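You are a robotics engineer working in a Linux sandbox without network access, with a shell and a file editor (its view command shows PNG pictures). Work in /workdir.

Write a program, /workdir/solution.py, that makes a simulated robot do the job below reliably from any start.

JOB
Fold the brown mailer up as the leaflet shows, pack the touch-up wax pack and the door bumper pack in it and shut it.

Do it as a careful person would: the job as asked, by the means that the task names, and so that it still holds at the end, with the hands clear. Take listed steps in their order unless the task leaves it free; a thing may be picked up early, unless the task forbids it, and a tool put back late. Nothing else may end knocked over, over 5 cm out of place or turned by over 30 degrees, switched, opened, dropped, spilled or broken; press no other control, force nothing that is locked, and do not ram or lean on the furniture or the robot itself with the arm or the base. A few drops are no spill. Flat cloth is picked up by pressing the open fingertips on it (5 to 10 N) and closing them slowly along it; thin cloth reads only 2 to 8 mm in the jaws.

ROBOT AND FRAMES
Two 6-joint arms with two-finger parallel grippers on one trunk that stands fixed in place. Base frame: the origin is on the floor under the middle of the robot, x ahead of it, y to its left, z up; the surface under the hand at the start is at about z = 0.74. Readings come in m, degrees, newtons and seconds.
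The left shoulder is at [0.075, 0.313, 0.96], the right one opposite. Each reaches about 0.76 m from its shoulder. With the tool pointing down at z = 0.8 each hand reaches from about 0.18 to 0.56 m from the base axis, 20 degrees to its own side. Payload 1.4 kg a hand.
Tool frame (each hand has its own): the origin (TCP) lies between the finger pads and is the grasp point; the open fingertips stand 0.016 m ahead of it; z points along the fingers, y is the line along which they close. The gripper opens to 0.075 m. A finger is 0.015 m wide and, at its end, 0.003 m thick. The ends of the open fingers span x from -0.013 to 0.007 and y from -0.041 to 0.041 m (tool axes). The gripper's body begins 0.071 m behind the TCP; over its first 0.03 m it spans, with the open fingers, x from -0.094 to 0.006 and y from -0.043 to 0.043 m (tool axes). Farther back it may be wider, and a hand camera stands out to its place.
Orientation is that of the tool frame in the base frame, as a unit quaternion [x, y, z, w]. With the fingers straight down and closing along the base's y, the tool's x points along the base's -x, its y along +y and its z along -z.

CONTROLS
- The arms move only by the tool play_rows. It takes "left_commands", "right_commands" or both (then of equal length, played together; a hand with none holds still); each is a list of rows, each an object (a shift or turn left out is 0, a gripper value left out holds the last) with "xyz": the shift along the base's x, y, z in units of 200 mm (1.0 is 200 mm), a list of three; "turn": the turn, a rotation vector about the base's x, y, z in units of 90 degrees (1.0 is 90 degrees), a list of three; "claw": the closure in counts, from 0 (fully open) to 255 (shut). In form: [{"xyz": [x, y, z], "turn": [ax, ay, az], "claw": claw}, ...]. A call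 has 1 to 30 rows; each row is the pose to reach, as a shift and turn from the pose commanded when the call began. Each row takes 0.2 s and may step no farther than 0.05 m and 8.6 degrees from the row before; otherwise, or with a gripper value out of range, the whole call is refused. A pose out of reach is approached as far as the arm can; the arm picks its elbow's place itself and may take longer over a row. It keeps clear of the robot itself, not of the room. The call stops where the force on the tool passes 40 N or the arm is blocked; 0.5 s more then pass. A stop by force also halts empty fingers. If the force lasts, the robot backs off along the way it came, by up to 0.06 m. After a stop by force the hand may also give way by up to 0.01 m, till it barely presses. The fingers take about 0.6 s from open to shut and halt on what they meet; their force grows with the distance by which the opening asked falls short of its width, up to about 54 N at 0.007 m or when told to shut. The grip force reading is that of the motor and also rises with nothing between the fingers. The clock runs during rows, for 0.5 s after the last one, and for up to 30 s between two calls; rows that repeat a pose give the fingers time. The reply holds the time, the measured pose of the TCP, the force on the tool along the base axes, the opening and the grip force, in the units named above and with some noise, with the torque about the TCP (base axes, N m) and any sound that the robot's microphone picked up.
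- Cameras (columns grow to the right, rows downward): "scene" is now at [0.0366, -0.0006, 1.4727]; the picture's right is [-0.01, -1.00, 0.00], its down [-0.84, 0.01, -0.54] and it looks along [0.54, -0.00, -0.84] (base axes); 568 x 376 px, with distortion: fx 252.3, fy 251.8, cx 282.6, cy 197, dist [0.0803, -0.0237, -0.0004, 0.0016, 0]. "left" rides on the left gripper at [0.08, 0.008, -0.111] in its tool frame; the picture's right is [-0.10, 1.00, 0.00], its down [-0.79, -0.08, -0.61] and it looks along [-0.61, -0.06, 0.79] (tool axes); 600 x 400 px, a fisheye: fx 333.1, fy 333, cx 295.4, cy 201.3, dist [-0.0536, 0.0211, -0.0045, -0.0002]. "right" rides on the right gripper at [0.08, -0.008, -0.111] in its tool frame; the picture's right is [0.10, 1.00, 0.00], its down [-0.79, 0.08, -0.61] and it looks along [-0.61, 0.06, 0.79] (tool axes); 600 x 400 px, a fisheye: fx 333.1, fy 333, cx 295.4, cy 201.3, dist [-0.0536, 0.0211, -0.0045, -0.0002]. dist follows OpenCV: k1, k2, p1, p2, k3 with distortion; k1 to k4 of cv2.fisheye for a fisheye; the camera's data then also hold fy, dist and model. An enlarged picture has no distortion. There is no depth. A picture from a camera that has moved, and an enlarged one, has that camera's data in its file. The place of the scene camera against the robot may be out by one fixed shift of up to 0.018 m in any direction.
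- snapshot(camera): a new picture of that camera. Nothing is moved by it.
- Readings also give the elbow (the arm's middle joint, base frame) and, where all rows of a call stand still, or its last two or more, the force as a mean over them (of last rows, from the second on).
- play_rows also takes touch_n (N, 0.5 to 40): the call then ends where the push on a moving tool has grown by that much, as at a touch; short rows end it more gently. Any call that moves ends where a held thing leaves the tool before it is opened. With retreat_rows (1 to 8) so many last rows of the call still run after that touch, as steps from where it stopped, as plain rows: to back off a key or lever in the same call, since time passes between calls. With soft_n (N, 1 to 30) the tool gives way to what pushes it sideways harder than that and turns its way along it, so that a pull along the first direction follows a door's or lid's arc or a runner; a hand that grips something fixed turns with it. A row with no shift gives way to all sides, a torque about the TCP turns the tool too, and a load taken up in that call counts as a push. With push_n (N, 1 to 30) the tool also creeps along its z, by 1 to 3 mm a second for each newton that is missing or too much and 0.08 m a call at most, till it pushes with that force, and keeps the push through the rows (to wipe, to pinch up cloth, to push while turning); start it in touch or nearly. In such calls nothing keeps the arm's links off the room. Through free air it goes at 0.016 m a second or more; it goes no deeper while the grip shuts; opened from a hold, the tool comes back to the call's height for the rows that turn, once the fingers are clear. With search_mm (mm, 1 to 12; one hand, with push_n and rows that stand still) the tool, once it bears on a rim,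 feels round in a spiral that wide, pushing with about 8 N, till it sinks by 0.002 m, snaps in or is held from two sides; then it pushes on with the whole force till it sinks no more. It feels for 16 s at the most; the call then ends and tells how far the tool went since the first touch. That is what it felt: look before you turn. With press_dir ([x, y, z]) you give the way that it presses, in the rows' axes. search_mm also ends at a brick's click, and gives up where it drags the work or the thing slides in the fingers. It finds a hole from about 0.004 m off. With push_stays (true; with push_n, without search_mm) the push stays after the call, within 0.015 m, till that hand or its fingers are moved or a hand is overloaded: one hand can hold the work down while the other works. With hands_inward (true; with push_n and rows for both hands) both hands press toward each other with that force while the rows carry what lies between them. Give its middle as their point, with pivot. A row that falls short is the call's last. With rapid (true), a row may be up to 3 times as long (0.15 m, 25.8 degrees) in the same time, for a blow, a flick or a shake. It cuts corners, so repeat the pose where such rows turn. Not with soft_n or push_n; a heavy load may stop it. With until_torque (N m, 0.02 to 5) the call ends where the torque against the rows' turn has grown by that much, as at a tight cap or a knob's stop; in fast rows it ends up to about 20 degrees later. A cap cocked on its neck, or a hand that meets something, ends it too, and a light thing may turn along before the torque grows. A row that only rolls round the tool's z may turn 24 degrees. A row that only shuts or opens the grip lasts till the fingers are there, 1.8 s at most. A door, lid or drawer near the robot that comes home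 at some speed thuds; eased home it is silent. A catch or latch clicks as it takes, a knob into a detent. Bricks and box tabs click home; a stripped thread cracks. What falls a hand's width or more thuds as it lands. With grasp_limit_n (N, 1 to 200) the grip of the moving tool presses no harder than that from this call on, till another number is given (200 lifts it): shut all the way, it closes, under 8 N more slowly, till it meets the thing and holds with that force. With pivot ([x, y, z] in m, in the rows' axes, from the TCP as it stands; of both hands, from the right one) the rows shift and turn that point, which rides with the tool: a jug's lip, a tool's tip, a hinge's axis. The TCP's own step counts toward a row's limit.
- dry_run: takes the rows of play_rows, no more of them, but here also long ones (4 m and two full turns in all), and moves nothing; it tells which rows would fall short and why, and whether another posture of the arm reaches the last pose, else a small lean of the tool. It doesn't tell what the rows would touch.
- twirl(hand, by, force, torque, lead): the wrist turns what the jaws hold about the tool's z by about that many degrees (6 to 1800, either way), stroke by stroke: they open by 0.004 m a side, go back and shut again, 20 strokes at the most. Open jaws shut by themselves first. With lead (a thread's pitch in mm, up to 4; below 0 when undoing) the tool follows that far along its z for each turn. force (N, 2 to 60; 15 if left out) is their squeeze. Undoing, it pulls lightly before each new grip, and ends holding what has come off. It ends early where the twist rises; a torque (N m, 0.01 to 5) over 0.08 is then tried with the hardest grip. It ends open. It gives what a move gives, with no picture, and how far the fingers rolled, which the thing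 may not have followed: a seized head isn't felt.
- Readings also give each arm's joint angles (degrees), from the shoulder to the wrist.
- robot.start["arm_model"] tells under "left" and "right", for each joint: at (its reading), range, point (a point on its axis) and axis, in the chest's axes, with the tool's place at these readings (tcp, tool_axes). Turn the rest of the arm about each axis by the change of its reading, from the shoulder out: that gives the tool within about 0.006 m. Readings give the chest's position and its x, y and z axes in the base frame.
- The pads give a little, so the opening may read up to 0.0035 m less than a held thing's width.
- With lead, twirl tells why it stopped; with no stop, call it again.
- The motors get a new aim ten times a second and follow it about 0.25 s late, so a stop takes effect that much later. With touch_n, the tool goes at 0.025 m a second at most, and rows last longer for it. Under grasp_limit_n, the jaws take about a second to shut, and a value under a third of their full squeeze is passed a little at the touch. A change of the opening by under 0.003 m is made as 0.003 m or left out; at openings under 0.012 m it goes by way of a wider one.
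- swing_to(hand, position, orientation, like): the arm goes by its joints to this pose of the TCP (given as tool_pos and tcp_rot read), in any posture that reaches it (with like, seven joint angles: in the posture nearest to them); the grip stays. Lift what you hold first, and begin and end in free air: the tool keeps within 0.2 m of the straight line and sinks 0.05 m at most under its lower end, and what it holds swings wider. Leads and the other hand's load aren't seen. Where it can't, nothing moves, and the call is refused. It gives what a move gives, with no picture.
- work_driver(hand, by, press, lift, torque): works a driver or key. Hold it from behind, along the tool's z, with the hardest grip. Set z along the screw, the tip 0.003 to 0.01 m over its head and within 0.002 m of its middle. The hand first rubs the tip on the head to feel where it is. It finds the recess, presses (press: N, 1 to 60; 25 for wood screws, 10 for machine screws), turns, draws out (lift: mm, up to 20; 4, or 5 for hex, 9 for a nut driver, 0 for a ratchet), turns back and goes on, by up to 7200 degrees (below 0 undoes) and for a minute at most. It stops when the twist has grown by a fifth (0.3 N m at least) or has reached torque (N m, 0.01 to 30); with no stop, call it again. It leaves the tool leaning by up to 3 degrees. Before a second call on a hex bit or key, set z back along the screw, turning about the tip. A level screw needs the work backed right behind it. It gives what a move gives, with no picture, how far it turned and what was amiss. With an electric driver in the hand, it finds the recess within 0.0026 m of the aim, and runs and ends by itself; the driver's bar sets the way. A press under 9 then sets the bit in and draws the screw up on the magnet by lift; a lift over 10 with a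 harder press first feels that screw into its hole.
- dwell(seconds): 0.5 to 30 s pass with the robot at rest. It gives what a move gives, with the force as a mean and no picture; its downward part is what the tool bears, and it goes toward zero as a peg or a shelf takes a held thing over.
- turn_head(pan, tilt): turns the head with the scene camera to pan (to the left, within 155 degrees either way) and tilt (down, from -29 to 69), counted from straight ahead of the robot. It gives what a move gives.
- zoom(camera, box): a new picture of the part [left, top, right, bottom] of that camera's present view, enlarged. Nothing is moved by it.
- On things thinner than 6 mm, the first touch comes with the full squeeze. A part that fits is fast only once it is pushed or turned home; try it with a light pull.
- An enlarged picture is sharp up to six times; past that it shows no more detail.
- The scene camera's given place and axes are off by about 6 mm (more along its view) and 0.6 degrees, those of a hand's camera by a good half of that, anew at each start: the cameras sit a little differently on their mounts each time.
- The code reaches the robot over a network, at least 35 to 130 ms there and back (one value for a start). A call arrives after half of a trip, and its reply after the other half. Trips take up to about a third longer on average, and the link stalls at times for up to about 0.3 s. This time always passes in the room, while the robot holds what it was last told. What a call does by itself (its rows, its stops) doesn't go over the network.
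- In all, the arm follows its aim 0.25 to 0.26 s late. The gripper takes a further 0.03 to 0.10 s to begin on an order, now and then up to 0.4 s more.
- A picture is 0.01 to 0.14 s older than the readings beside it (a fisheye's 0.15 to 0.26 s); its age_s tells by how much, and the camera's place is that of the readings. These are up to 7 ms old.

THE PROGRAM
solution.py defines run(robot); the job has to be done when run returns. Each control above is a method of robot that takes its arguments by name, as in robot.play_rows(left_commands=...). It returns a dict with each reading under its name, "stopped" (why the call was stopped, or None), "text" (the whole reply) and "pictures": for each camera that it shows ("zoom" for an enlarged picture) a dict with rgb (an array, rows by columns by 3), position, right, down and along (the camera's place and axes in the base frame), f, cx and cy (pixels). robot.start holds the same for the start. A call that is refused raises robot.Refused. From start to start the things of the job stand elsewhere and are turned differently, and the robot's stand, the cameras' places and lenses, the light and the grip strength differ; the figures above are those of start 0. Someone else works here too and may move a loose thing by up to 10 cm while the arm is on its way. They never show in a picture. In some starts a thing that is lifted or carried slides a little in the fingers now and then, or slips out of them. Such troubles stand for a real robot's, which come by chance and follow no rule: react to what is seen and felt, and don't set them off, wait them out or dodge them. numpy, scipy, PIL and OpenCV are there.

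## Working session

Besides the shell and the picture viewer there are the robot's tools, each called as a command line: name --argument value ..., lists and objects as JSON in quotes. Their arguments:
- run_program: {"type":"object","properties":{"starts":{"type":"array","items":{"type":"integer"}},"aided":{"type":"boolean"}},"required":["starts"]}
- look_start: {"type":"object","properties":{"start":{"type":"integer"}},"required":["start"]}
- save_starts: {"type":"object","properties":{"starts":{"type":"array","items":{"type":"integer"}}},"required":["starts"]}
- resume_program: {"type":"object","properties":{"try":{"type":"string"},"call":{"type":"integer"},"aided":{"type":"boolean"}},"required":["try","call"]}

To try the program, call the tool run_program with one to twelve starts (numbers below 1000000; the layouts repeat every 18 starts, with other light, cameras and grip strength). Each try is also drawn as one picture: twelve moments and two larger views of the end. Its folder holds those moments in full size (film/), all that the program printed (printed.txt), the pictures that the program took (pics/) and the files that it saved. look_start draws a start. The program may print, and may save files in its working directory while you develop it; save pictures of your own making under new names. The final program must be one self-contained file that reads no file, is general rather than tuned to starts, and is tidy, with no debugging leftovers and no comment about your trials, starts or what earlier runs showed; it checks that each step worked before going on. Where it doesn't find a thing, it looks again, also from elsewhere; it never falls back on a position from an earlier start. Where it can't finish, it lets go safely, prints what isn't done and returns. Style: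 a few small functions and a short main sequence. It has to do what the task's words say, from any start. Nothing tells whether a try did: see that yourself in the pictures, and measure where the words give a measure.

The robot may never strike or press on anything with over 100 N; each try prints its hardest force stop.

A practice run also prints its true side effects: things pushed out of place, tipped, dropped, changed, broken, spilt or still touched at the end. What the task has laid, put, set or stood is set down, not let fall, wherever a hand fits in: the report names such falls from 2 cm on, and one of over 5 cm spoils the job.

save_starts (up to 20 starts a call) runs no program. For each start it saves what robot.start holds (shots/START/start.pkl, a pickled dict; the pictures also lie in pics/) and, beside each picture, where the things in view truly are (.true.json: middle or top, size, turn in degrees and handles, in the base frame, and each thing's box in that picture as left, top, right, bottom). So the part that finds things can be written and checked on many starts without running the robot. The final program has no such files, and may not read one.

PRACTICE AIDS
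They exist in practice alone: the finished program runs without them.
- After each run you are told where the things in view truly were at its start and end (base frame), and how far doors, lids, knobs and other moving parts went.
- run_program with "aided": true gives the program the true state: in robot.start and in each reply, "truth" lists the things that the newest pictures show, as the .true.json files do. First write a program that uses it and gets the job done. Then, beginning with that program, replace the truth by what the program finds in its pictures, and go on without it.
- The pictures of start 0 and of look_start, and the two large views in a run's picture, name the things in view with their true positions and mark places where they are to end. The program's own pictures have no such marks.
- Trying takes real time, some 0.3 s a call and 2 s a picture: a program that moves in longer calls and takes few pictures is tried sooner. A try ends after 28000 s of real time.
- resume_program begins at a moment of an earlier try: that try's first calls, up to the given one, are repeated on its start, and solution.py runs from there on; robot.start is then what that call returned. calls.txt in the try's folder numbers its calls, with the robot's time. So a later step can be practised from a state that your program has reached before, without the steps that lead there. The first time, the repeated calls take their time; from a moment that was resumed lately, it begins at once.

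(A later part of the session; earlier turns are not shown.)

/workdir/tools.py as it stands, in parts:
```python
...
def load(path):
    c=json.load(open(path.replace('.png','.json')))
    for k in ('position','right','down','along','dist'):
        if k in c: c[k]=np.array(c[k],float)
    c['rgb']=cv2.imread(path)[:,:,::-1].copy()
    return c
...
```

```bash
cd /workdir; ls; cat lib.py
```

```text
e.py
fitj.py
l.sh
lib.py
pics
runs
shots
solution.py
start0
t1.py
t2.py
tmp
tools.py
vis.py
import numpy as np, cv2, pickle
from scipy.spatial.transform import Rotation as Rot
from scipy.optimize import least_squares
HANDS=("left","right")
def unit(v):
    v=np.asarray(v,float); return v/np.linalg.norm(v)
def rv(axis,deg): return Rot.from_rotvec(unit(axis)*np.radians(deg)).as_matrix()
def frame(z,x=None,y=None):
    z=unit(z)
    if x is not None:
        y=unit(np.cross(z,x)); x=np.cross(y,z)
    else:
        x=unit(np.cross(y,z)); y=np.cross(z,x)
    return np.array([x,y,z]).T
DOWN=frame([0,0,-1],x=[-1,0,0])
class Arm:
    def __init__(s,m):
        k=[0,1,3,4,5,6]
        s.at=np.array(m['at'])[k]; s.range=np.array(m['range'])[k]
        s.pt=np.array(m['point'])[k]+[0,0,.96]; s.ax=np.array([unit(a) for a in np.array(m['axis'])[k]])
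        s.tcp=np.array(m['tcp'])+[0,0,.96]; s.R=np.array(m['tool_axes']).T
    def fk(s,q,pts=False):
        R=np.eye(3); t=np.zeros(3); P=[]; A=[]
        for i in range(6):
            P.append(R@s.pt[i]+t); A.append(R@s.ax[i])
            r=rv(s.ax[i],q[i]-s.at[i]); t=t+R@(s.pt[i]-r@s.pt[i]); R=R@r
        if pts: return R@s.tcp+t,R@s.R,np.array(P),np.array(A)
        return R@s.tcp+t,R@s.R
    def ik(s,p,R,q=None):
        q=np.array(s.at if q is None else q,float)
        for it in range(80):
            a,B,P,A=s.fk(q,True)
            e=np.r_[p-a,0.3*Rot.from_matrix(R@B.T).as_rotvec()]
            if np.linalg.norm(e)<1e-4: break
            J=np.vstack([np.cross(A,a-P).T,0.3*A.T])
            d=np.degrees(np.linalg.solve(J.T@J+1e-4*np.eye(6),J.T@e))
            q=np.clip(q+d*min(1,20/abs(d).max()),s.range[:,0]-40,s.range[:,1]+40)
        return q,np.linalg.norm(e),np.minimum(q-s.range[:,0],s.range[:,1]-q).min()
class Bot:
    def __init__(s,robot):
        s.robot=robot; s.last=dict(robot.start); s.logf=open('log.txt','w'); s.n=0; s.rec=[]
        s.cmd={h:s.pose(h) for h in HANDS}
    def log(s,*a):
        print(*[np.round(x,4).tolist() if isinstance(x,np.ndarray) else x for x in a],file=s.logf,flush=True)
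    def pose(s,h): return np.array(s.last[h+'_tool_pos']),Rot.from_quat(s.last[h+'_tcp_rot']).as_matrix()
    def call(s,name,**k):
        r=getattr(s.robot,name)(**k); s.n+=1; s.last.update(r)
        extra=[l for l in r['text'].split('\n') if not l.startswith(('left_','right_','time','chest','head','taken')) and 'joints allow' not in l and 'its own' not in l]
        if r['stopped'] or extra: s.log(s.n,name,r['stopped'],str(extra)[-150:])
        return r
    def show(s,h,tag=''):
        p,R=s.pose(h); c,C=s.cmd[h]
        f=lambda v:' '.join('%.0f'%x for x in v)
        if hasattr(s,'M'): o,M=s.M
        else: o,M=np.zeros(3),np.eye(3)
        t=p+R[:,2]*.016; tc=c+C[:,2]*.016
        s.log(s.n,tag,h[0],'tip',f((t-o)@M*1e3),'err',f((t-tc)@M*1e3),'F',f(np.array(s.last[h+'_force'])@M),'w',f([s.last[h+'_grip_width']*1e3]))
    def rows(s,h,way,n,step,turn):
        out=[]; p0,R0=s.cmd[h]
        for w,k in zip(way,n):
            p1,R1=np.asarray(w[0],float),w[1]; d=Rot.from_matrix(R1@R0.T).as_rotvec()
            for i in range(1,k+1): out.append((p0+(p1-p0)*i/k,Rot.from_rotvec(d*i/k).as_matrix()@R0,w[2] if len(w)>2 else None))
            p0,R0=p1,R1
        return out
    def go(s,left=None,right=None,step=0.03,turn=8,hold=0,**opt):
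        ways={h:(w if isinstance(w,list) else [w]) for h,w in (('left',left),('right',right)) if w is not None}
        m=max(map(len,ways.values())); ways={h:w+[w[-1]]*(m-len(w)) for h,w in ways.items()}
        n=np.ones(m,int)
        for h,w in ways.items():
            pr=s.cmd[h]
            for i,x in enumerate(w):
                n[i]=max(n[i],np.ceil(np.linalg.norm(x[0]-pr[0])/step),np.ceil(np.degrees(Rot.from_matrix(x[1]@pr[1].T).magnitude())/turn)); pr=x
        rows={h:s.rows(h,w,n,step,turn) for h,w in ways.items()}
        for h in rows: rows[h]+=[rows[h][-1]]*hold
        N=n.sum()+hold
        for a in range(0,N,30):
            k={}
            for h,rr in rows.items():
                p0,R0=s.cmd[h]
                k[h+'_commands']=[dict(xyz=((p-p0)/.2).tolist(),turn=(Rot.from_matrix(R@R0.T).as_rotvec()/(np.pi/2)).tolist(),**({} if c is None else {'claw':int(c)})) for p,R,c in rr[a:a+30]]
            r=s.call('play_rows',**k,**opt)
            short=r['stopped'] or 'out of reach' in r['text']
            for h,rr in rows.items(): s.cmd[h]=s.pose(h) if short else rr[a:a+30][-1][:2]
            s.rec.append(dict(n=s.n,short=short,rows={h:rr[a:a+30] for h,rr in rows.items()},r={k:v for k,v in r.items() if k not in('text','truth','pictures')}))
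            if short: return r
        return r
    def swing(s,h,p,R,**k):
        r=s.call('swing_to',hand=h,position=list(map(float,p)),orientation=Rot.from_matrix(R).as_quat().tolist(),**k)
        s.cmd[h]=(np.array(p,float),R); return r
    def zoom_at(s,P,half,cam='scene'):
        c=s.last['pictures'].get(cam) if False else s.cam[cam]
        x,y=proj(c,P); return s.call('zoom',camera=cam,box=[int(x-half*1.5),int(y-half),int(x+half*1.5),int(y+half)])
    def snap(s,cam):
        if not hasattr(s,'cam'): s.cam={}
        r=s.call('snapshot',camera=cam); s.cam[cam]=r['pictures'][cam]; return s.cam[cam]
def proj(c,P):
    P=np.asarray(P,float); q=(P-c['position'])@np.array([c['right'],c['down'],c['along']]).T
    x,y=q[...,0]/q[...,2],q[...,1]/q[...,2]
    if c.get('model')=='fisheye':
        r=np.hypot(q[...,0],q[...,1])+1e-12; t=np.arctan2(r,q[...,2]); k=c['dist']
        d=t*(1+k[0]*t**2+k[1]*t**4+k[2]*t**6+k[3]*t**8); x,y=q[...,0]/r*d,q[...,1]/r*d
    elif 'dist' in c:
        k=c['dist']; r=x*x+y*y; g=1+k[0]*r+k[1]*r*r+k[4]*r**3
        x,y=x*g+2*k[2]*x*y+k[3]*(r+2*x*x),y*g+k[2]*(r+2*y*y)+2*k[3]*x*y
    return np.stack([c['f']*x+c['cx'],c.get('fy',c['f'])*y+c['cy']],-1)
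SHORT={'front wall':'F','back wall':'B','left front ear':'lfe','right front ear':'rfe','left back ear':'lbe','right back ear':'rbe','left outer wall':'lo','left wall top':'lt','left inner wall':'li','right outer wall':'ro','right wall top':'rt','right inner wall':'ri','lid':'L','left lid wing':'lw','right lid wing':'rw','tuck flap':'T'}
def truth(b,tag=''):
    T={t['name']:t for t in b.last.get('truth') or []}
    m=T.get('brown mailer')
    b.log(b.n,tag,'TRUE',m and (m['centre'],m['yaw']+90,m['tilt']),' '.join('%s=%.0f'%(v,T['brown mailer '+k]['now']) for k,v in SHORT.items() if 'brown mailer '+k in T and abs(T['brown mailer '+k]['now'])>=1))
    if m: b.M=(np.array(m['centre'][:2]+[0.74]),rv([0,0,1],m['yaw']+90))
def W(b,tip,z,x=None,y=None,claw=None):
    o,M=b.M; R=M@frame(z,x,y); p=o+M@np.array(tip,float)/1e3-R[:,2]*0.016
    return (p,R) if claw is None else (p,R,claw)
def look(b,tag='',at=(0,0,30),half=70):
    o,M=b.M; b.zoom_at(o+M@np.array(at)/1e3,half); truth(b,tag)
def sd(a): return np.sin(np.radians(a))
def cd(a): return np.cos(np.radians(a))

def run(robot):
    b=Bot(robot)
    try: main(b)
    except Exception:
        import traceback; b.log(traceback.format_exc()[-600:])
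    pickle.dump((robot.start.get('arm_model'),b.rec),open('rec.pkl','wb'))
```

```bash
cd /workdir; cat vis.py; cat t1.py; cat tools.py; cat e.py; ls runs
```

```text
import numpy as np, cv2
from scipy.spatial.transform import Rotation as Rot
TABLE=740.0
CARD=2.8
def unit(v):
    v=np.asarray(v,float); return v/np.linalg.norm(v,axis=-1,keepdims=True)
def spin(vector):
    return cv2.Rodrigues(np.radians(np.asarray(vector,float)))[0]
def blank_panels():
    """name -> (parent, point on the crease, outward direction, outline), flat, in mm."""
    def strip(a,b,w): return [(a,-w),(b,-w),(b,w),(a,w)]
    tuck=[(228.6,77.3),(263.2,77.3),(274.2,74.4),(282.3,66.3),(285.2,55.3)]
    panels={'floor':(None,(0,0),(1,0),strip(-56.6,56.6,93.2)),
        'front':('floor',(-56.6,0),(-1,0),strip(-119,-56.6,90.2)),
        'back':('floor',(56.6,0),(1,0),strip(56.6,119.3,90.2)),
        'lid':('back',(119.3,0),(1,0),strip(119.3,228.6,82.3)),
        'tuck':('lid',(228.6,0),(1,0),tuck+[(u,-v) for u,v in tuck[::-1]])}
    ear=np.array([(59.7,90.2),(59.7,138.3),(63.7,142.3),(101.3,142.3),(115.8,117.8),(117.3,90.2)])
    wing=[(122,82.3),(123.3,90.8),(129,102.6),(144.9,119.5),(167.5,135.7),(203.5,135.7),(222,82.3)]
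    for side,s in (('left',1),('right',-1)):
        for name,parent,v,outline in (('front ear','front',90.2,ear*(-1,1)),('back ear','back',90.2,ear),('wing','lid',82.3,wing),
                ('outer','floor',93.2,[(-57.8,93.2),(-57.8,156.4),(57.8,156.4),(57.8,93.2)]),
                ('top',side+' outer',156.4,[(-53.8,156.4),(-53.5,163.2),(53.5,163.2),(53.8,156.4)]),
                ('inner',side+' top',163.2,[(-53.5,163.2),(-50.8,223.8),(50.8,223.8),(53.5,163.2)])):
            panels[side+' '+name]=(parent,(0,s*v),(0,s),np.array(outline)*(1,s))
    return {n:(p,np.array([*h,0.]),np.array([*d,0.]),np.array(o,float)) for n,(p,h,d,o) in panels.items()}
PANELS=blank_panels()
NAMES=list(PANELS)
def on_crease(name,p):
    for n,(parent,hinge,out,outline) in PANELS.items():
        if parent and name in (n,parent) and abs((p-hinge[:2])@out[:2])<0.1:
            along=outline[np.abs((outline-hinge[:2])@out[:2])<0.1]@out[[1,0]]
            if along.min()-.1<=p@out[[1,0]]<=along.max()+.1: return n
EDGE,CREASE,SLOT=0,1,2
def blank_marks(longest=20):
    """Short straight pieces of the cut edges, creases and slots."""
    rows=[]
    def add(name,a,b,kind,centre):
        t=unit(b-a); n=np.array([t[1],-t[0]]); n*=np.sign(n@(a-centre))
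        length=np.linalg.norm(b-a); k=int(np.ceil(length/longest))
        for f in (np.arange(k)+.5)/k:
            p=a+f*(b-a); crease=on_crease(name,p)
            tab='inner' in name and abs(p[1])>223 and 12<abs(p[0])<38
            notch=name=='front' and abs(p[1])<14 and not crease
            if crease in (None,name) and not tab and not notch and length>4:
                rows.append((NAMES.index(name),*p,0,*(t*length/k/2),0,*n,0,CREASE if crease else kind))
    for name,(_,_,_,loop) in PANELS.items():
        for a,b in zip(loop,np.roll(loop,-1,0)): add(name,a,b,EDGE,loop.mean(0))
    for s in ((1,1),(1,-1),(-1,1),(-1,-1)):
        add('floor',np.array((18,86.7))*s,np.array((41,86.7))*s,SLOT,0)
    r=np.array(rows)
    return r[:,0].astype(int),r[:,1:4],r[:,4:7],r[:,7:10],r[:,10].astype(int)
OWNER,POINT,TANGENT,OUTWARD,KIND=blank_marks()
def panel_frames(state):
    R={'floor':spin([0,0,state['yaw']])}; t={'floor':np.array([state['x'],state['y'],TABLE+CARD/2])}
    for n,(parent,hinge,out,_) in PANELS.items():
        if parent:
            R[n]=R[parent]@spin(np.array([out[1],-out[0],0])*state.get(n,0)); t[n]=t[parent]+(R[parent]-R[n])@hinge
    return np.array([R[n] for n in NAMES]),np.array([t[n] for n in NAMES])
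class View:
    def __init__(s,pic):
        s.pic=pic; s.origin=np.array(pic['position'])*1e3; s.axes=np.array([pic['right'],pic['down'],pic['along']]).T
        s.log=cv2.GaussianBlur(np.log(pic['rgb'].astype(np.float32)+8),(0,0),0.7)
    def project(s,P,origin=None,axes=None):
        c=s.pic; q=(P-(s.origin if origin is None else origin))@(s.axes if axes is None else axes)
        x,y,z=q[...,0],q[...,1],q[...,2]; k=c.get('dist')
        if c.get('model')=='fisheye':
            r=np.hypot(x,y)+1e-9; t=np.minimum(np.arctan2(r,z),1.4); d=t*np.polyval([k[3],k[2],k[1],k[0],1],t*t)/r; x,y=x*d,y*d
        else:
            x,y=x/z,y/z
            if k is not None:
                r=x*x+y*y; g=np.polyval([k[4],k[1],k[0],1],r)
                x,y=x*g+2*k[2]*x*y+k[3]*(r+2*x*x),y*g+k[2]*(r+2*y*y)+2*k[3]*x*y
        return np.stack([c['f']*x+c['cx'],c.get('fy',c['f'])*y+c['cy']],-1)
    def sample(s,px,img=None):
        m=px.reshape(-1,px.shape[-2],2).astype(np.float32); img=s.log if img is None else img
        return cv2.remap(img,m[...,0],m[...,1],cv2.INTER_LINEAR,borderMode=cv2.BORDER_REPLICATE).reshape(px.shape[:-1]+img.shape[2:])
    def inside(s,px,margin=3):
        h,w=s.log.shape[:2]; return (px>margin).all(-1)&(px<(w-1-margin,h-1-margin)).all(-1)
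def edge_points(state,eye,face=None):
    R,t=panel_frames(state); r=R[OWNER]
    P=np.einsum('nij,nj->ni',r,POINT)+t[OWNER]
    if face is None: face=np.sign(((eye-P)*r[:,:,2]).sum(1))
    return P+r[:,:,2]*(face*CARD/2)[:,None],np.einsum('nij,nj->ni',r,TANGENT),np.einsum('nij,nj->ni',r,OUTWARD),face
from scipy.ndimage import gaussian_filter1d, minimum_filter1d
def card_masks(view,px):
    soft=cv2.blur(view.log,(3,3)); warm=soft[...,0]-soft[...,2]; light=soft[...,1]
    px=px[view.inside(px)][None]
    w,l=view.sample(px,warm)[0],view.sample(px,light)[0]; ref=np.percentile(w,70); ref_l=np.median(l[w>=ref])
    grey=cv2.morphologyEx((warm<.45*ref).astype(np.uint8),cv2.MORPH_OPEN,np.ones((9,9),np.uint8))>0
    dark=cv2.dilate((grey&(light<ref_l)).astype(np.uint8),np.ones((7,7),np.uint8))
    return np.dstack([dark,grey]).astype(np.float32)
def responses(view,P,T,N,kind,reach,origin=None,axes=None):
    """How strongly each mark shows at each offset (px) along its normal in the picture."""
    px,a,b,o=view.project(np.array([P,P-.85*T,P+.85*T,P+N]),origin,axes)
    t=(b-a)/2; n=unit(t+1e-9)[:,::-1]*(1,-1); scale=(n*(o-px)).sum(1); n*=np.where(scale<0,-1,1)[:,None]; scale=abs(scale)
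    pad=10; d=np.arange(-reach-pad,reach+pad+1)
    grid=px[:,None,None]+t[:,None,None]*np.linspace(-1,1,10)[:,None,None]+n[:,None,None]*d[:,None]
    if not hasattr(view,'masks'): view.masks=card_masks(view,px)
    col=view.sample(grid).mean(1); mask=view.sample(grid,view.masks).mean(1); ok=view.inside(grid).all(1)&(mask[...,0]<.05)
    g=gaussian_filter1d(col,.8,axis=1,order=1)
    r=np.hypot(g.mean(-1),1.5*(g[...,0]-g[...,2]))/.04*np.roll(mask[...,1]<.3,4,1)
    width=np.clip(np.where(kind==SLOT,2.4,1.7)*scale,1,5)
    for s in (1,1.4,2,2.8,4,5.6):
        m=(kind!=EDGE)&(abs(np.log(width/s))<=.18)
        r[m]=gaussian_filter1d(col[m].mean(-1),s,axis=1,order=2,truncate=5)*s*s/np.where(kind[m]==SLOT,.3,.025)[:,None]*(mask[m][...,1]<.9)
    r=np.maximum(r,0); r=r*r/(1+r*r)*ok*np.minimum(1,np.linalg.norm(t,axis=1)/6)[:,None]*np.where(kind==SLOT,3,1)[:,None]*np.minimum(1,scale/.4)[:,None]
    return px,n,r[:,pad:-pad]
def pick(r,sigma):
    reach=r.shape[1]//2; d=np.arange(-reach,reach+1)
    peak=(r>=np.roll(r,1,1))&(r>np.roll(r,-1,1)); peak[:,[0,-1]]=False
    v=r*peak*np.exp(-d**2/(2*sigma**2)); k=np.clip(v.argmax(1),1,2*reach-1); i=np.arange(len(r))
    a,b,c=r[i,k-1],r[i,k],r[i,k+1]
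    return d[k]+np.clip((c-a)/(2*(2*b-a-c)+1e-6),-.5,.5),v[i,k]
def fit_camera(view,state,origin,axes,pivot,prior=(8,4),sigmas=(5,4,3,3,2,2,2)):
    P,T,N,_=edge_points(state,origin)
    def cam(x):
        r=spin(x[3:]); return pivot+r@(origin-pivot)+x[:3],r@axes
    x=np.zeros(6); pr=1/np.repeat(prior,3)
    for sg in sigmas:
        px,n,r=responses(view,P,T,N,KIND,int(2.5*sg)+1,*cam(x)); d,w=pick(r,sg); w=w*np.where(KIND==EDGE,.5,1)
        J=np.array([((view.project(P,*cam(x+e))-px)*n).sum(1)/.01 for e in np.eye(6)*.01]).T
        dx=np.zeros(6)
        for it in range(4):
            ww=w/(1+((d-J@dx)/(sg/2))**2)/(sg/2)**2
            H=J.T@(J*ww[:,None])+np.diag(pr**2); dx=np.linalg.solve(H,J.T@(ww*d)-pr**2*x)
        x+=dx
    return x,cam(x),(w*np.exp(-d**2/2)).sum(),H,np.median(abs(d[w>.15]))
def search_camera(view,state,origin,axes,pivot,spread=(5,3.2),reach=70):
    P,T,N,_=edge_points(state,origin)
    px,n,r=responses(view,P,T,N,KIND,reach,origin,axes); keep=view.inside(px,-40)
    r=r[keep]; r=r-cv2.blur(r,(31,1))
    def cam(x):
        q=spin(x[3:]); return pivot+q@(origin-pivot)+x[:3],q@axes
    J=np.array([((view.project(P,*cam(e))-px)*n).sum(1)/.01 for e in np.eye(6)*.01])[:,keep]
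    rng=np.random.default_rng(0); sc=np.repeat(spread,3); X=rng.normal(size=(20000,6))*sc
    for blur in (6,5,4,3,2.5,2):
        v=gaussian_filter1d(r,blur,axis=1)[np.arange(len(r)),np.clip(np.rint(X@J).astype(int)+reach,0,2*reach)].sum(1)
        best=X[np.argsort(-v)[:100]]; X=np.vstack([best,np.repeat(best,40,0)+rng.normal(size=(4000,6))*sc*blur/20])
    return cam(best[0])
def draw(view,state,origin=None,axes=None,scale=1):
    im=cv2.resize(view.pic['rgb'][:,:,::-1],None,fx=scale,fy=scale,interpolation=cv2.INTER_CUBIC)
    P,T=edge_points(state,view.origin if origin is None else origin)[:2]; P=np.vstack([P-T/2,P+T/2])
    for p in (view.project(P,origin,axes)+.5)*scale-.5:
        if abs(p).max()<5000: cv2.circle(im,tuple(np.rint(p*16).astype(int).tolist()),10,(255,255,0),-1,cv2.LINE_AA,4)
    return im
from vis import *
import pickle,tools,sys,time
np.set_printoptions(precision=1,suppress=True,linewidth=150)
run=sys.argv[1]
data,(o,M),am=pickle.load(open(f'runs/{run}/cal.pkl','rb'))
st=dict(x=o[0]*1e3,y=o[1]*1e3,yaw=np.degrees(np.arctan2(M[1,0],M[0,0])))
ims=[];out=[]
for d in data[1:]:
    h,pic,r,cmd=d; v=View(pic); tcp=np.array(r[h+'_tool_pos'])*1e3; R=Rot.from_quat(r[h+'_tcp_rot']).as_matrix()
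    c=search_camera(v,st,v.origin,v.axes,tcp)
    c=search_camera(v,st,*c,tcp,(3,1.2),30)
    x,c,sc,H,res=fit_camera(v,st,*c,tcp)
    dR=c[1]@v.axes.T; dp=c[0]+dR@(tcp-v.origin)-tcp
    print(h[0],'%3d %.2f'%(sc,res),dp,np.degrees(Rot.from_matrix(dR).as_rotvec()),'tool',R.T@dp,R.T@np.degrees(Rot.from_matrix(dR).as_rotvec()))
    ims.append(draw(v,st,*c)); out.append((h,r,v.origin,v.axes,c,sc,H,cmd))
pickle.dump((out,am),open(f'tmp/{run}.pkl','wb'))
tools.sheet(ims[::6],'tmp/a.png',3,600)
import json, cv2, numpy as np, glob
def load(path):
    c=json.load(open(path.replace('.png','.json')))
    for k in ('position','right','down','along','dist'):
        if k in c: c[k]=np.array(c[k],float)
    c['rgb']=cv2.imread(path)[:,:,::-1].copy()
    return c
def proj(c,P):
    P=np.asarray(P,float); q=(P-c['position'])@np.array([c['right'],c['down'],c['along']]).T
    x,y=q[...,0]/q[...,2],q[...,1]/q[...,2]
    if c.get('model')=='fisheye':
        r=np.hypot(q[...,0],q[...,1])+1e-12; t=np.arctan2(r,q[...,2]); k=c['dist']
        d=t*(1+k[0]*t**2+k[1]*t**4+k[2]*t**6+k[3]*t**8); x,y=q[...,0]/r*d,q[...,1]/r*d
    elif 'dist' in c:
        k=c['dist']; r=x*x+y*y; g=1+k[0]*r+k[1]*r*r+k[4]*r**3
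        x,y=x*g+2*k[2]*x*y+k[3]*(r+2*x*x),y*g+k[2]*(r+2*y*y)+2*k[3]*x*y
    return np.stack([c['f']*x+c['cx'],c.get('fy',c['f'])*y+c['cy']],-1)
def sheet(files,out,cols=3,w=568):
    ims=[]
    for f in files:
        i=cv2.imread(f) if isinstance(f,str) else f
        i=cv2.resize(i,(w,int(w*2/3)),interpolation=cv2.INTER_AREA if w<i.shape[1] else cv2.INTER_CUBIC)
        if isinstance(f,str): cv2.putText(i,f.split('/')[-1][:-4],(4,16),0,0.5,(0,255,255),1)
        ims.append(i)
    while len(ims)%cols: ims.append(ims[0]*0)
    cv2.imwrite(out,np.vstack([np.hstack(ims[k:k+cols]) for k in range(0,len(ims),cols)]))
if __name__=='__main__':
    import sys
    run=sorted(glob.glob('runs/*'),key=lambda s:int(s.split('/')[1].split('_')[0]))[-1] if sys.argv[1]=='last' else glob.glob('runs/%s*'%sys.argv[1])[0]
    fs=[f for f in sorted(glob.glob(run+'/pics/*.png')) if not f.split('/')[-1].startswith('000')]
    cols=int(sys.argv[2]) if len(sys.argv)>2 else 3
    w=int(sys.argv[3]) if len(sys.argv)>3 else 480
    if len(sys.argv)>4: fs=eval('fs[%s]'%sys.argv[4])
    print(run,len(fs)); sheet(fs,'tmp/a.png',cols,w)
def main(b):
    b.snap('scene'); truth(b); rng=np.random.default_rng(1); data=[]
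    park={'left':(np.array([.27,.42,.95]),DOWN,0),'right':(np.array([.27,-.42,.95]),DOWN,0)}
    b.go(**park); b.snap('scene'); data.append(('scene',b.zoom_at(b.M[0]+b.M[1]@[.06,0,0],75)['pictures']['zoom'],None))
    for h,s in (('left',1),('right',-1)):
        A=Arm(b.robot.start['arm_model'][h]); k=0
        while k<16:
            t=rng.uniform(0,55); ps=rng.uniform(-15,40)
            Y=rv([0,0,1],s*ps); z=Y@[0,-s*sd(t),-cd(t)]; x=rv(z,s*rng.uniform(-20,70))@Y@[-1,0,0]
            w=W(b,(rng.uniform(-70,40),s*rng.uniform(0,170),rng.uniform(70,130)),z,x,claw=0)
            q,e,m=A.ik(*w[:2])
            if e>1e-3 or m<5 or (w[0]+w[1]@[.08,0,-.11])[0]<.23 or (w[0]+w[1]@[-.044,0,-.2])[0]<.25: continue
            k+=1; r=b.go(**{h:w},hold=1); data.append((h,b.snap(h),{k:v for k,v in r.items() if k.startswith(h)},b.cmd[h]))
        b.go(**{h:park[h]})
    pickle.dump((data,b.M,b.robot.start['arm_model']),open('cal.pkl','wb'))
002_start0
003_start0
004_start0
005_start4
006_start4
007_start0
008_start4
009_start4
010_start11
010_start15
```

View /workdir/start0/pics/000_scene.png

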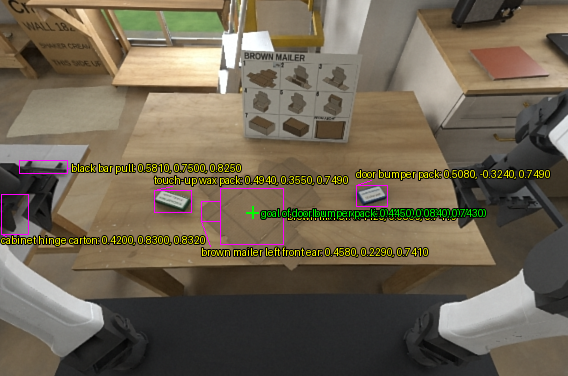

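```bash
cd /workdir; ls runs/008_start4 runs/008_start4/pics | head -60; cat shots/4/pics/000_scene.true.json | python3 -c "
import json,sys
for t in json.load(sys.stdin): print(json.dumps(t)[:420])"
```

```text
runs/008_start4:
calls.txt
film
film.png
log.txt
pics
printed.txt
rec.pkl
solution.py

runs/008_start4/pics:
000_left.json
000_left.png
000_right.json
000_right.png
000_scene.json
000_scene.png
001_scene.json
001_scene.png
008_zoom.json
008_zoom.png
010_zoom.json
010_zoom.png
014_zoom.json
014_zoom.png
016_zoom.json
016_zoom.png
018_zoom.json
018_zoom.png
021_zoom.json
021_zoom.png
023_zoom.json
023_zoom.png
026_zoom.json
026_zoom.png
028_zoom.json
028_zoom.png
031_zoom.json
031_zoom.png
033_zoom.json
033_zoom.png
036_zoom.json
036_zoom.png
039_zoom.json
039_zoom.png
041_zoom.json
041_zoom.png
044_zoom.json
044_zoom.png
046_zoom.json
046_zoom.png
"time_s"
"things"
```

```bash
cd /workdir; ls runs/002_start0/pics runs/003_start0/pics| grep png; python3 tools.py 008 4 420; cat runs/008_start4/log.txt | cut -c1-140 | head -80; python3 -c "
import json
d=json.load(open('shots/4/pics/000_scene.true.json'))
for t in d['things']: print(json.dumps(t)[:500])" | head -8
```

```text
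000_left.png
000_right.png
000_scene.png
001_zoom.png
002_zoom.png
003_zoom.png
004_zoom.png
005_zoom.png
006_zoom.png
007_zoom.png
008_zoom.png
009_zoom.png
010_zoom.png
011_zoom.png
000_left.png
000_right.png
000_scene.png
001_zoom.png
002_zoom.png
003_zoom.png
004_zoom.png
005_zoom.png
008_scene.png
runs/008_start4 17
1  TRUE ([0.346, 0.018, 0.741], 5.0, 0) 
6 lift TRUE ([0.348, 0.013, 0.741], 5.0, 0) rt=2 ri=16
8 off TRUE ([0.348, 0.013, 0.741], 5.0, 0) rt=2 ri=16
9  r tip 2 -244 8 err 2 -4 4 F 0 -1 2 w 0
10  r tip 5 -176 4 err 5 -11 -2 F 4 -7 2 w 0
11 under TRUE ([0.348, 0.012, 0.741], 5.0, 0) ro=6 rt=11 ri=30
12  r tip -0 -139 27 err -0 -10 -9 F 2 -4 -2 w 0
13 45 TRUE ([0.348, 0.012, 0.741], 5.0, 0) ro=35 rt=8 ri=22
14  r tip -0 -123 41 err -0 -14 -4 F 1 -7 3 w 0
15 70 TRUE ([0.348, 0.012, 0.741], 5.0, 0) ro=53 ri=11
17 off TRUE ([0.349, 0.012, 0.741], 5.0, 0) ro=30 rt=10 ri=28
18  r tip -0 -102 39 err -0 -9 -9 F 4 -4 -1 w 0
19 90 TRUE ([0.349, 0.012, 0.741], 5.0, 0) ro=79 rt=3 ri=15
21 off TRUE ([0.349, 0.012, 0.741], 5.0, 0) ro=35 rt=8 ri=25
22  r tip 1 -81 44 err 1 -5 -1 F -0 -3 1 w 0
23 110 TRUE ([0.349, 0.012, 0.741], 5.0, 0) ro=109 rt=5 ri=18
25 off TRUE ([0.349, 0.012, 0.741], 5.0, 0) ro=53 rt=5 ri=18
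26  r tip 1 -67 39 err 1 -5 2 F -0 -3 3 w 0
27 130 TRUE ([0.349, 0.012, 0.741], 5.0, 0) ro=128 rt=5 ri=18
29 off TRUE ([0.349, 0.012, 0.741], 5.0, 0) ro=64 rt=5 ri=18
30  r tip 1 -58 33 err 1 -7 9 F -3 -6 7 w 0
31 150 TRUE ([0.349, 0.012, 0.741], 5.0, 0) ro=141 rt=5 ri=18
33 off TRUE ([0.349, 0.012, 0.741], 5.0, 0) ro=74 rt=5 ri=18
34  r tip 2 -57 32 err 2 -11 19 F -6 -12 12 w 0
35 165 TRUE ([0.349, 0.012, 0.741], 5.0, 0) ro=142 rt=5 ri=18
37 off TRUE ([0.349, 0.012, 0.741], 5.0, 0) ro=80 rt=5 ri=18
{"name": "brown mailer", "centre": [0.346, 0.018, 0.741], "size": [0.186, 0.113, 0.003], "yaw": -85.0, "tilt": 0, "foot_top_z": [0.74, 0.743], "box": [232, 186, 294, 228]}
{"name": "touch-up wax pack", "centre": [0.447, 0.283, 0.749], "size": [0.11, 0.045, 0.018], "yaw": -163.0, "tilt": 0, "foot_top_z": [0.74, 0.758], "box": [168, 167, 191, 201]}
{"name": "brown mailer inside", "top": [0.35, 0.018, 0.743], "size": [0.142, 0.086], "yaw": -85.0}
{"name": "door bumper pack", "centre": [0.393, -0.366, 0.749], "size": [0.085, 0.052, 0.018], "yaw": 134.0, "tilt": 0, "foot_top_z": [0.74, 0.758], "box": [364, 169, 394, 198]}
{"name": "brown mailer right outer wall", "centre": [0.357, -0.106, 0.741], "moves": "turns", "axis": [-1.0, -0.08, 0.0], "pivot": [0.354, -0.075, 0.741], "now": -0.0, "shut_open": [90.0, 0.0], "box": [288, 183, 314, 218]}
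{"name": "brown mailer right front ear", "centre": [0.27, -0.104, 0.741], "handles": [[0.275, -0.123, 0.741]], "moves": "turns", "axis": [-1.0, -0.08, 0.0], "pivot": [0.265, -0.079, 0.741], "now": -0.0, "shut_open": [90.0, 0.0], "box": [293, 216, 313, 237]}
{"name": "brown mailer right wall top", "centre": [0.36, -0.141, 0.741], "moves": "turns", "axis": [-1.0, -0.08, 0.0], "pivot": [0.359, -0.138, 0.741], "now": 0.0, "shut_open": [90.0, 0.0], "box": [307, 184, 316, 214]}
{"name": "brown mailer right inner wall", "centre": [0.363, -0.175, 0.741], "handles": [[0.365, -0.198, 0.741]], "moves": "turns", "axis": [-1.0, -0.08, 0.0], "pivot": [0.36, -0.144, 0.741], "now": 0.0, "shut_open": [90.0, 0.0], "box": [308, 182, 335, 214]}
```

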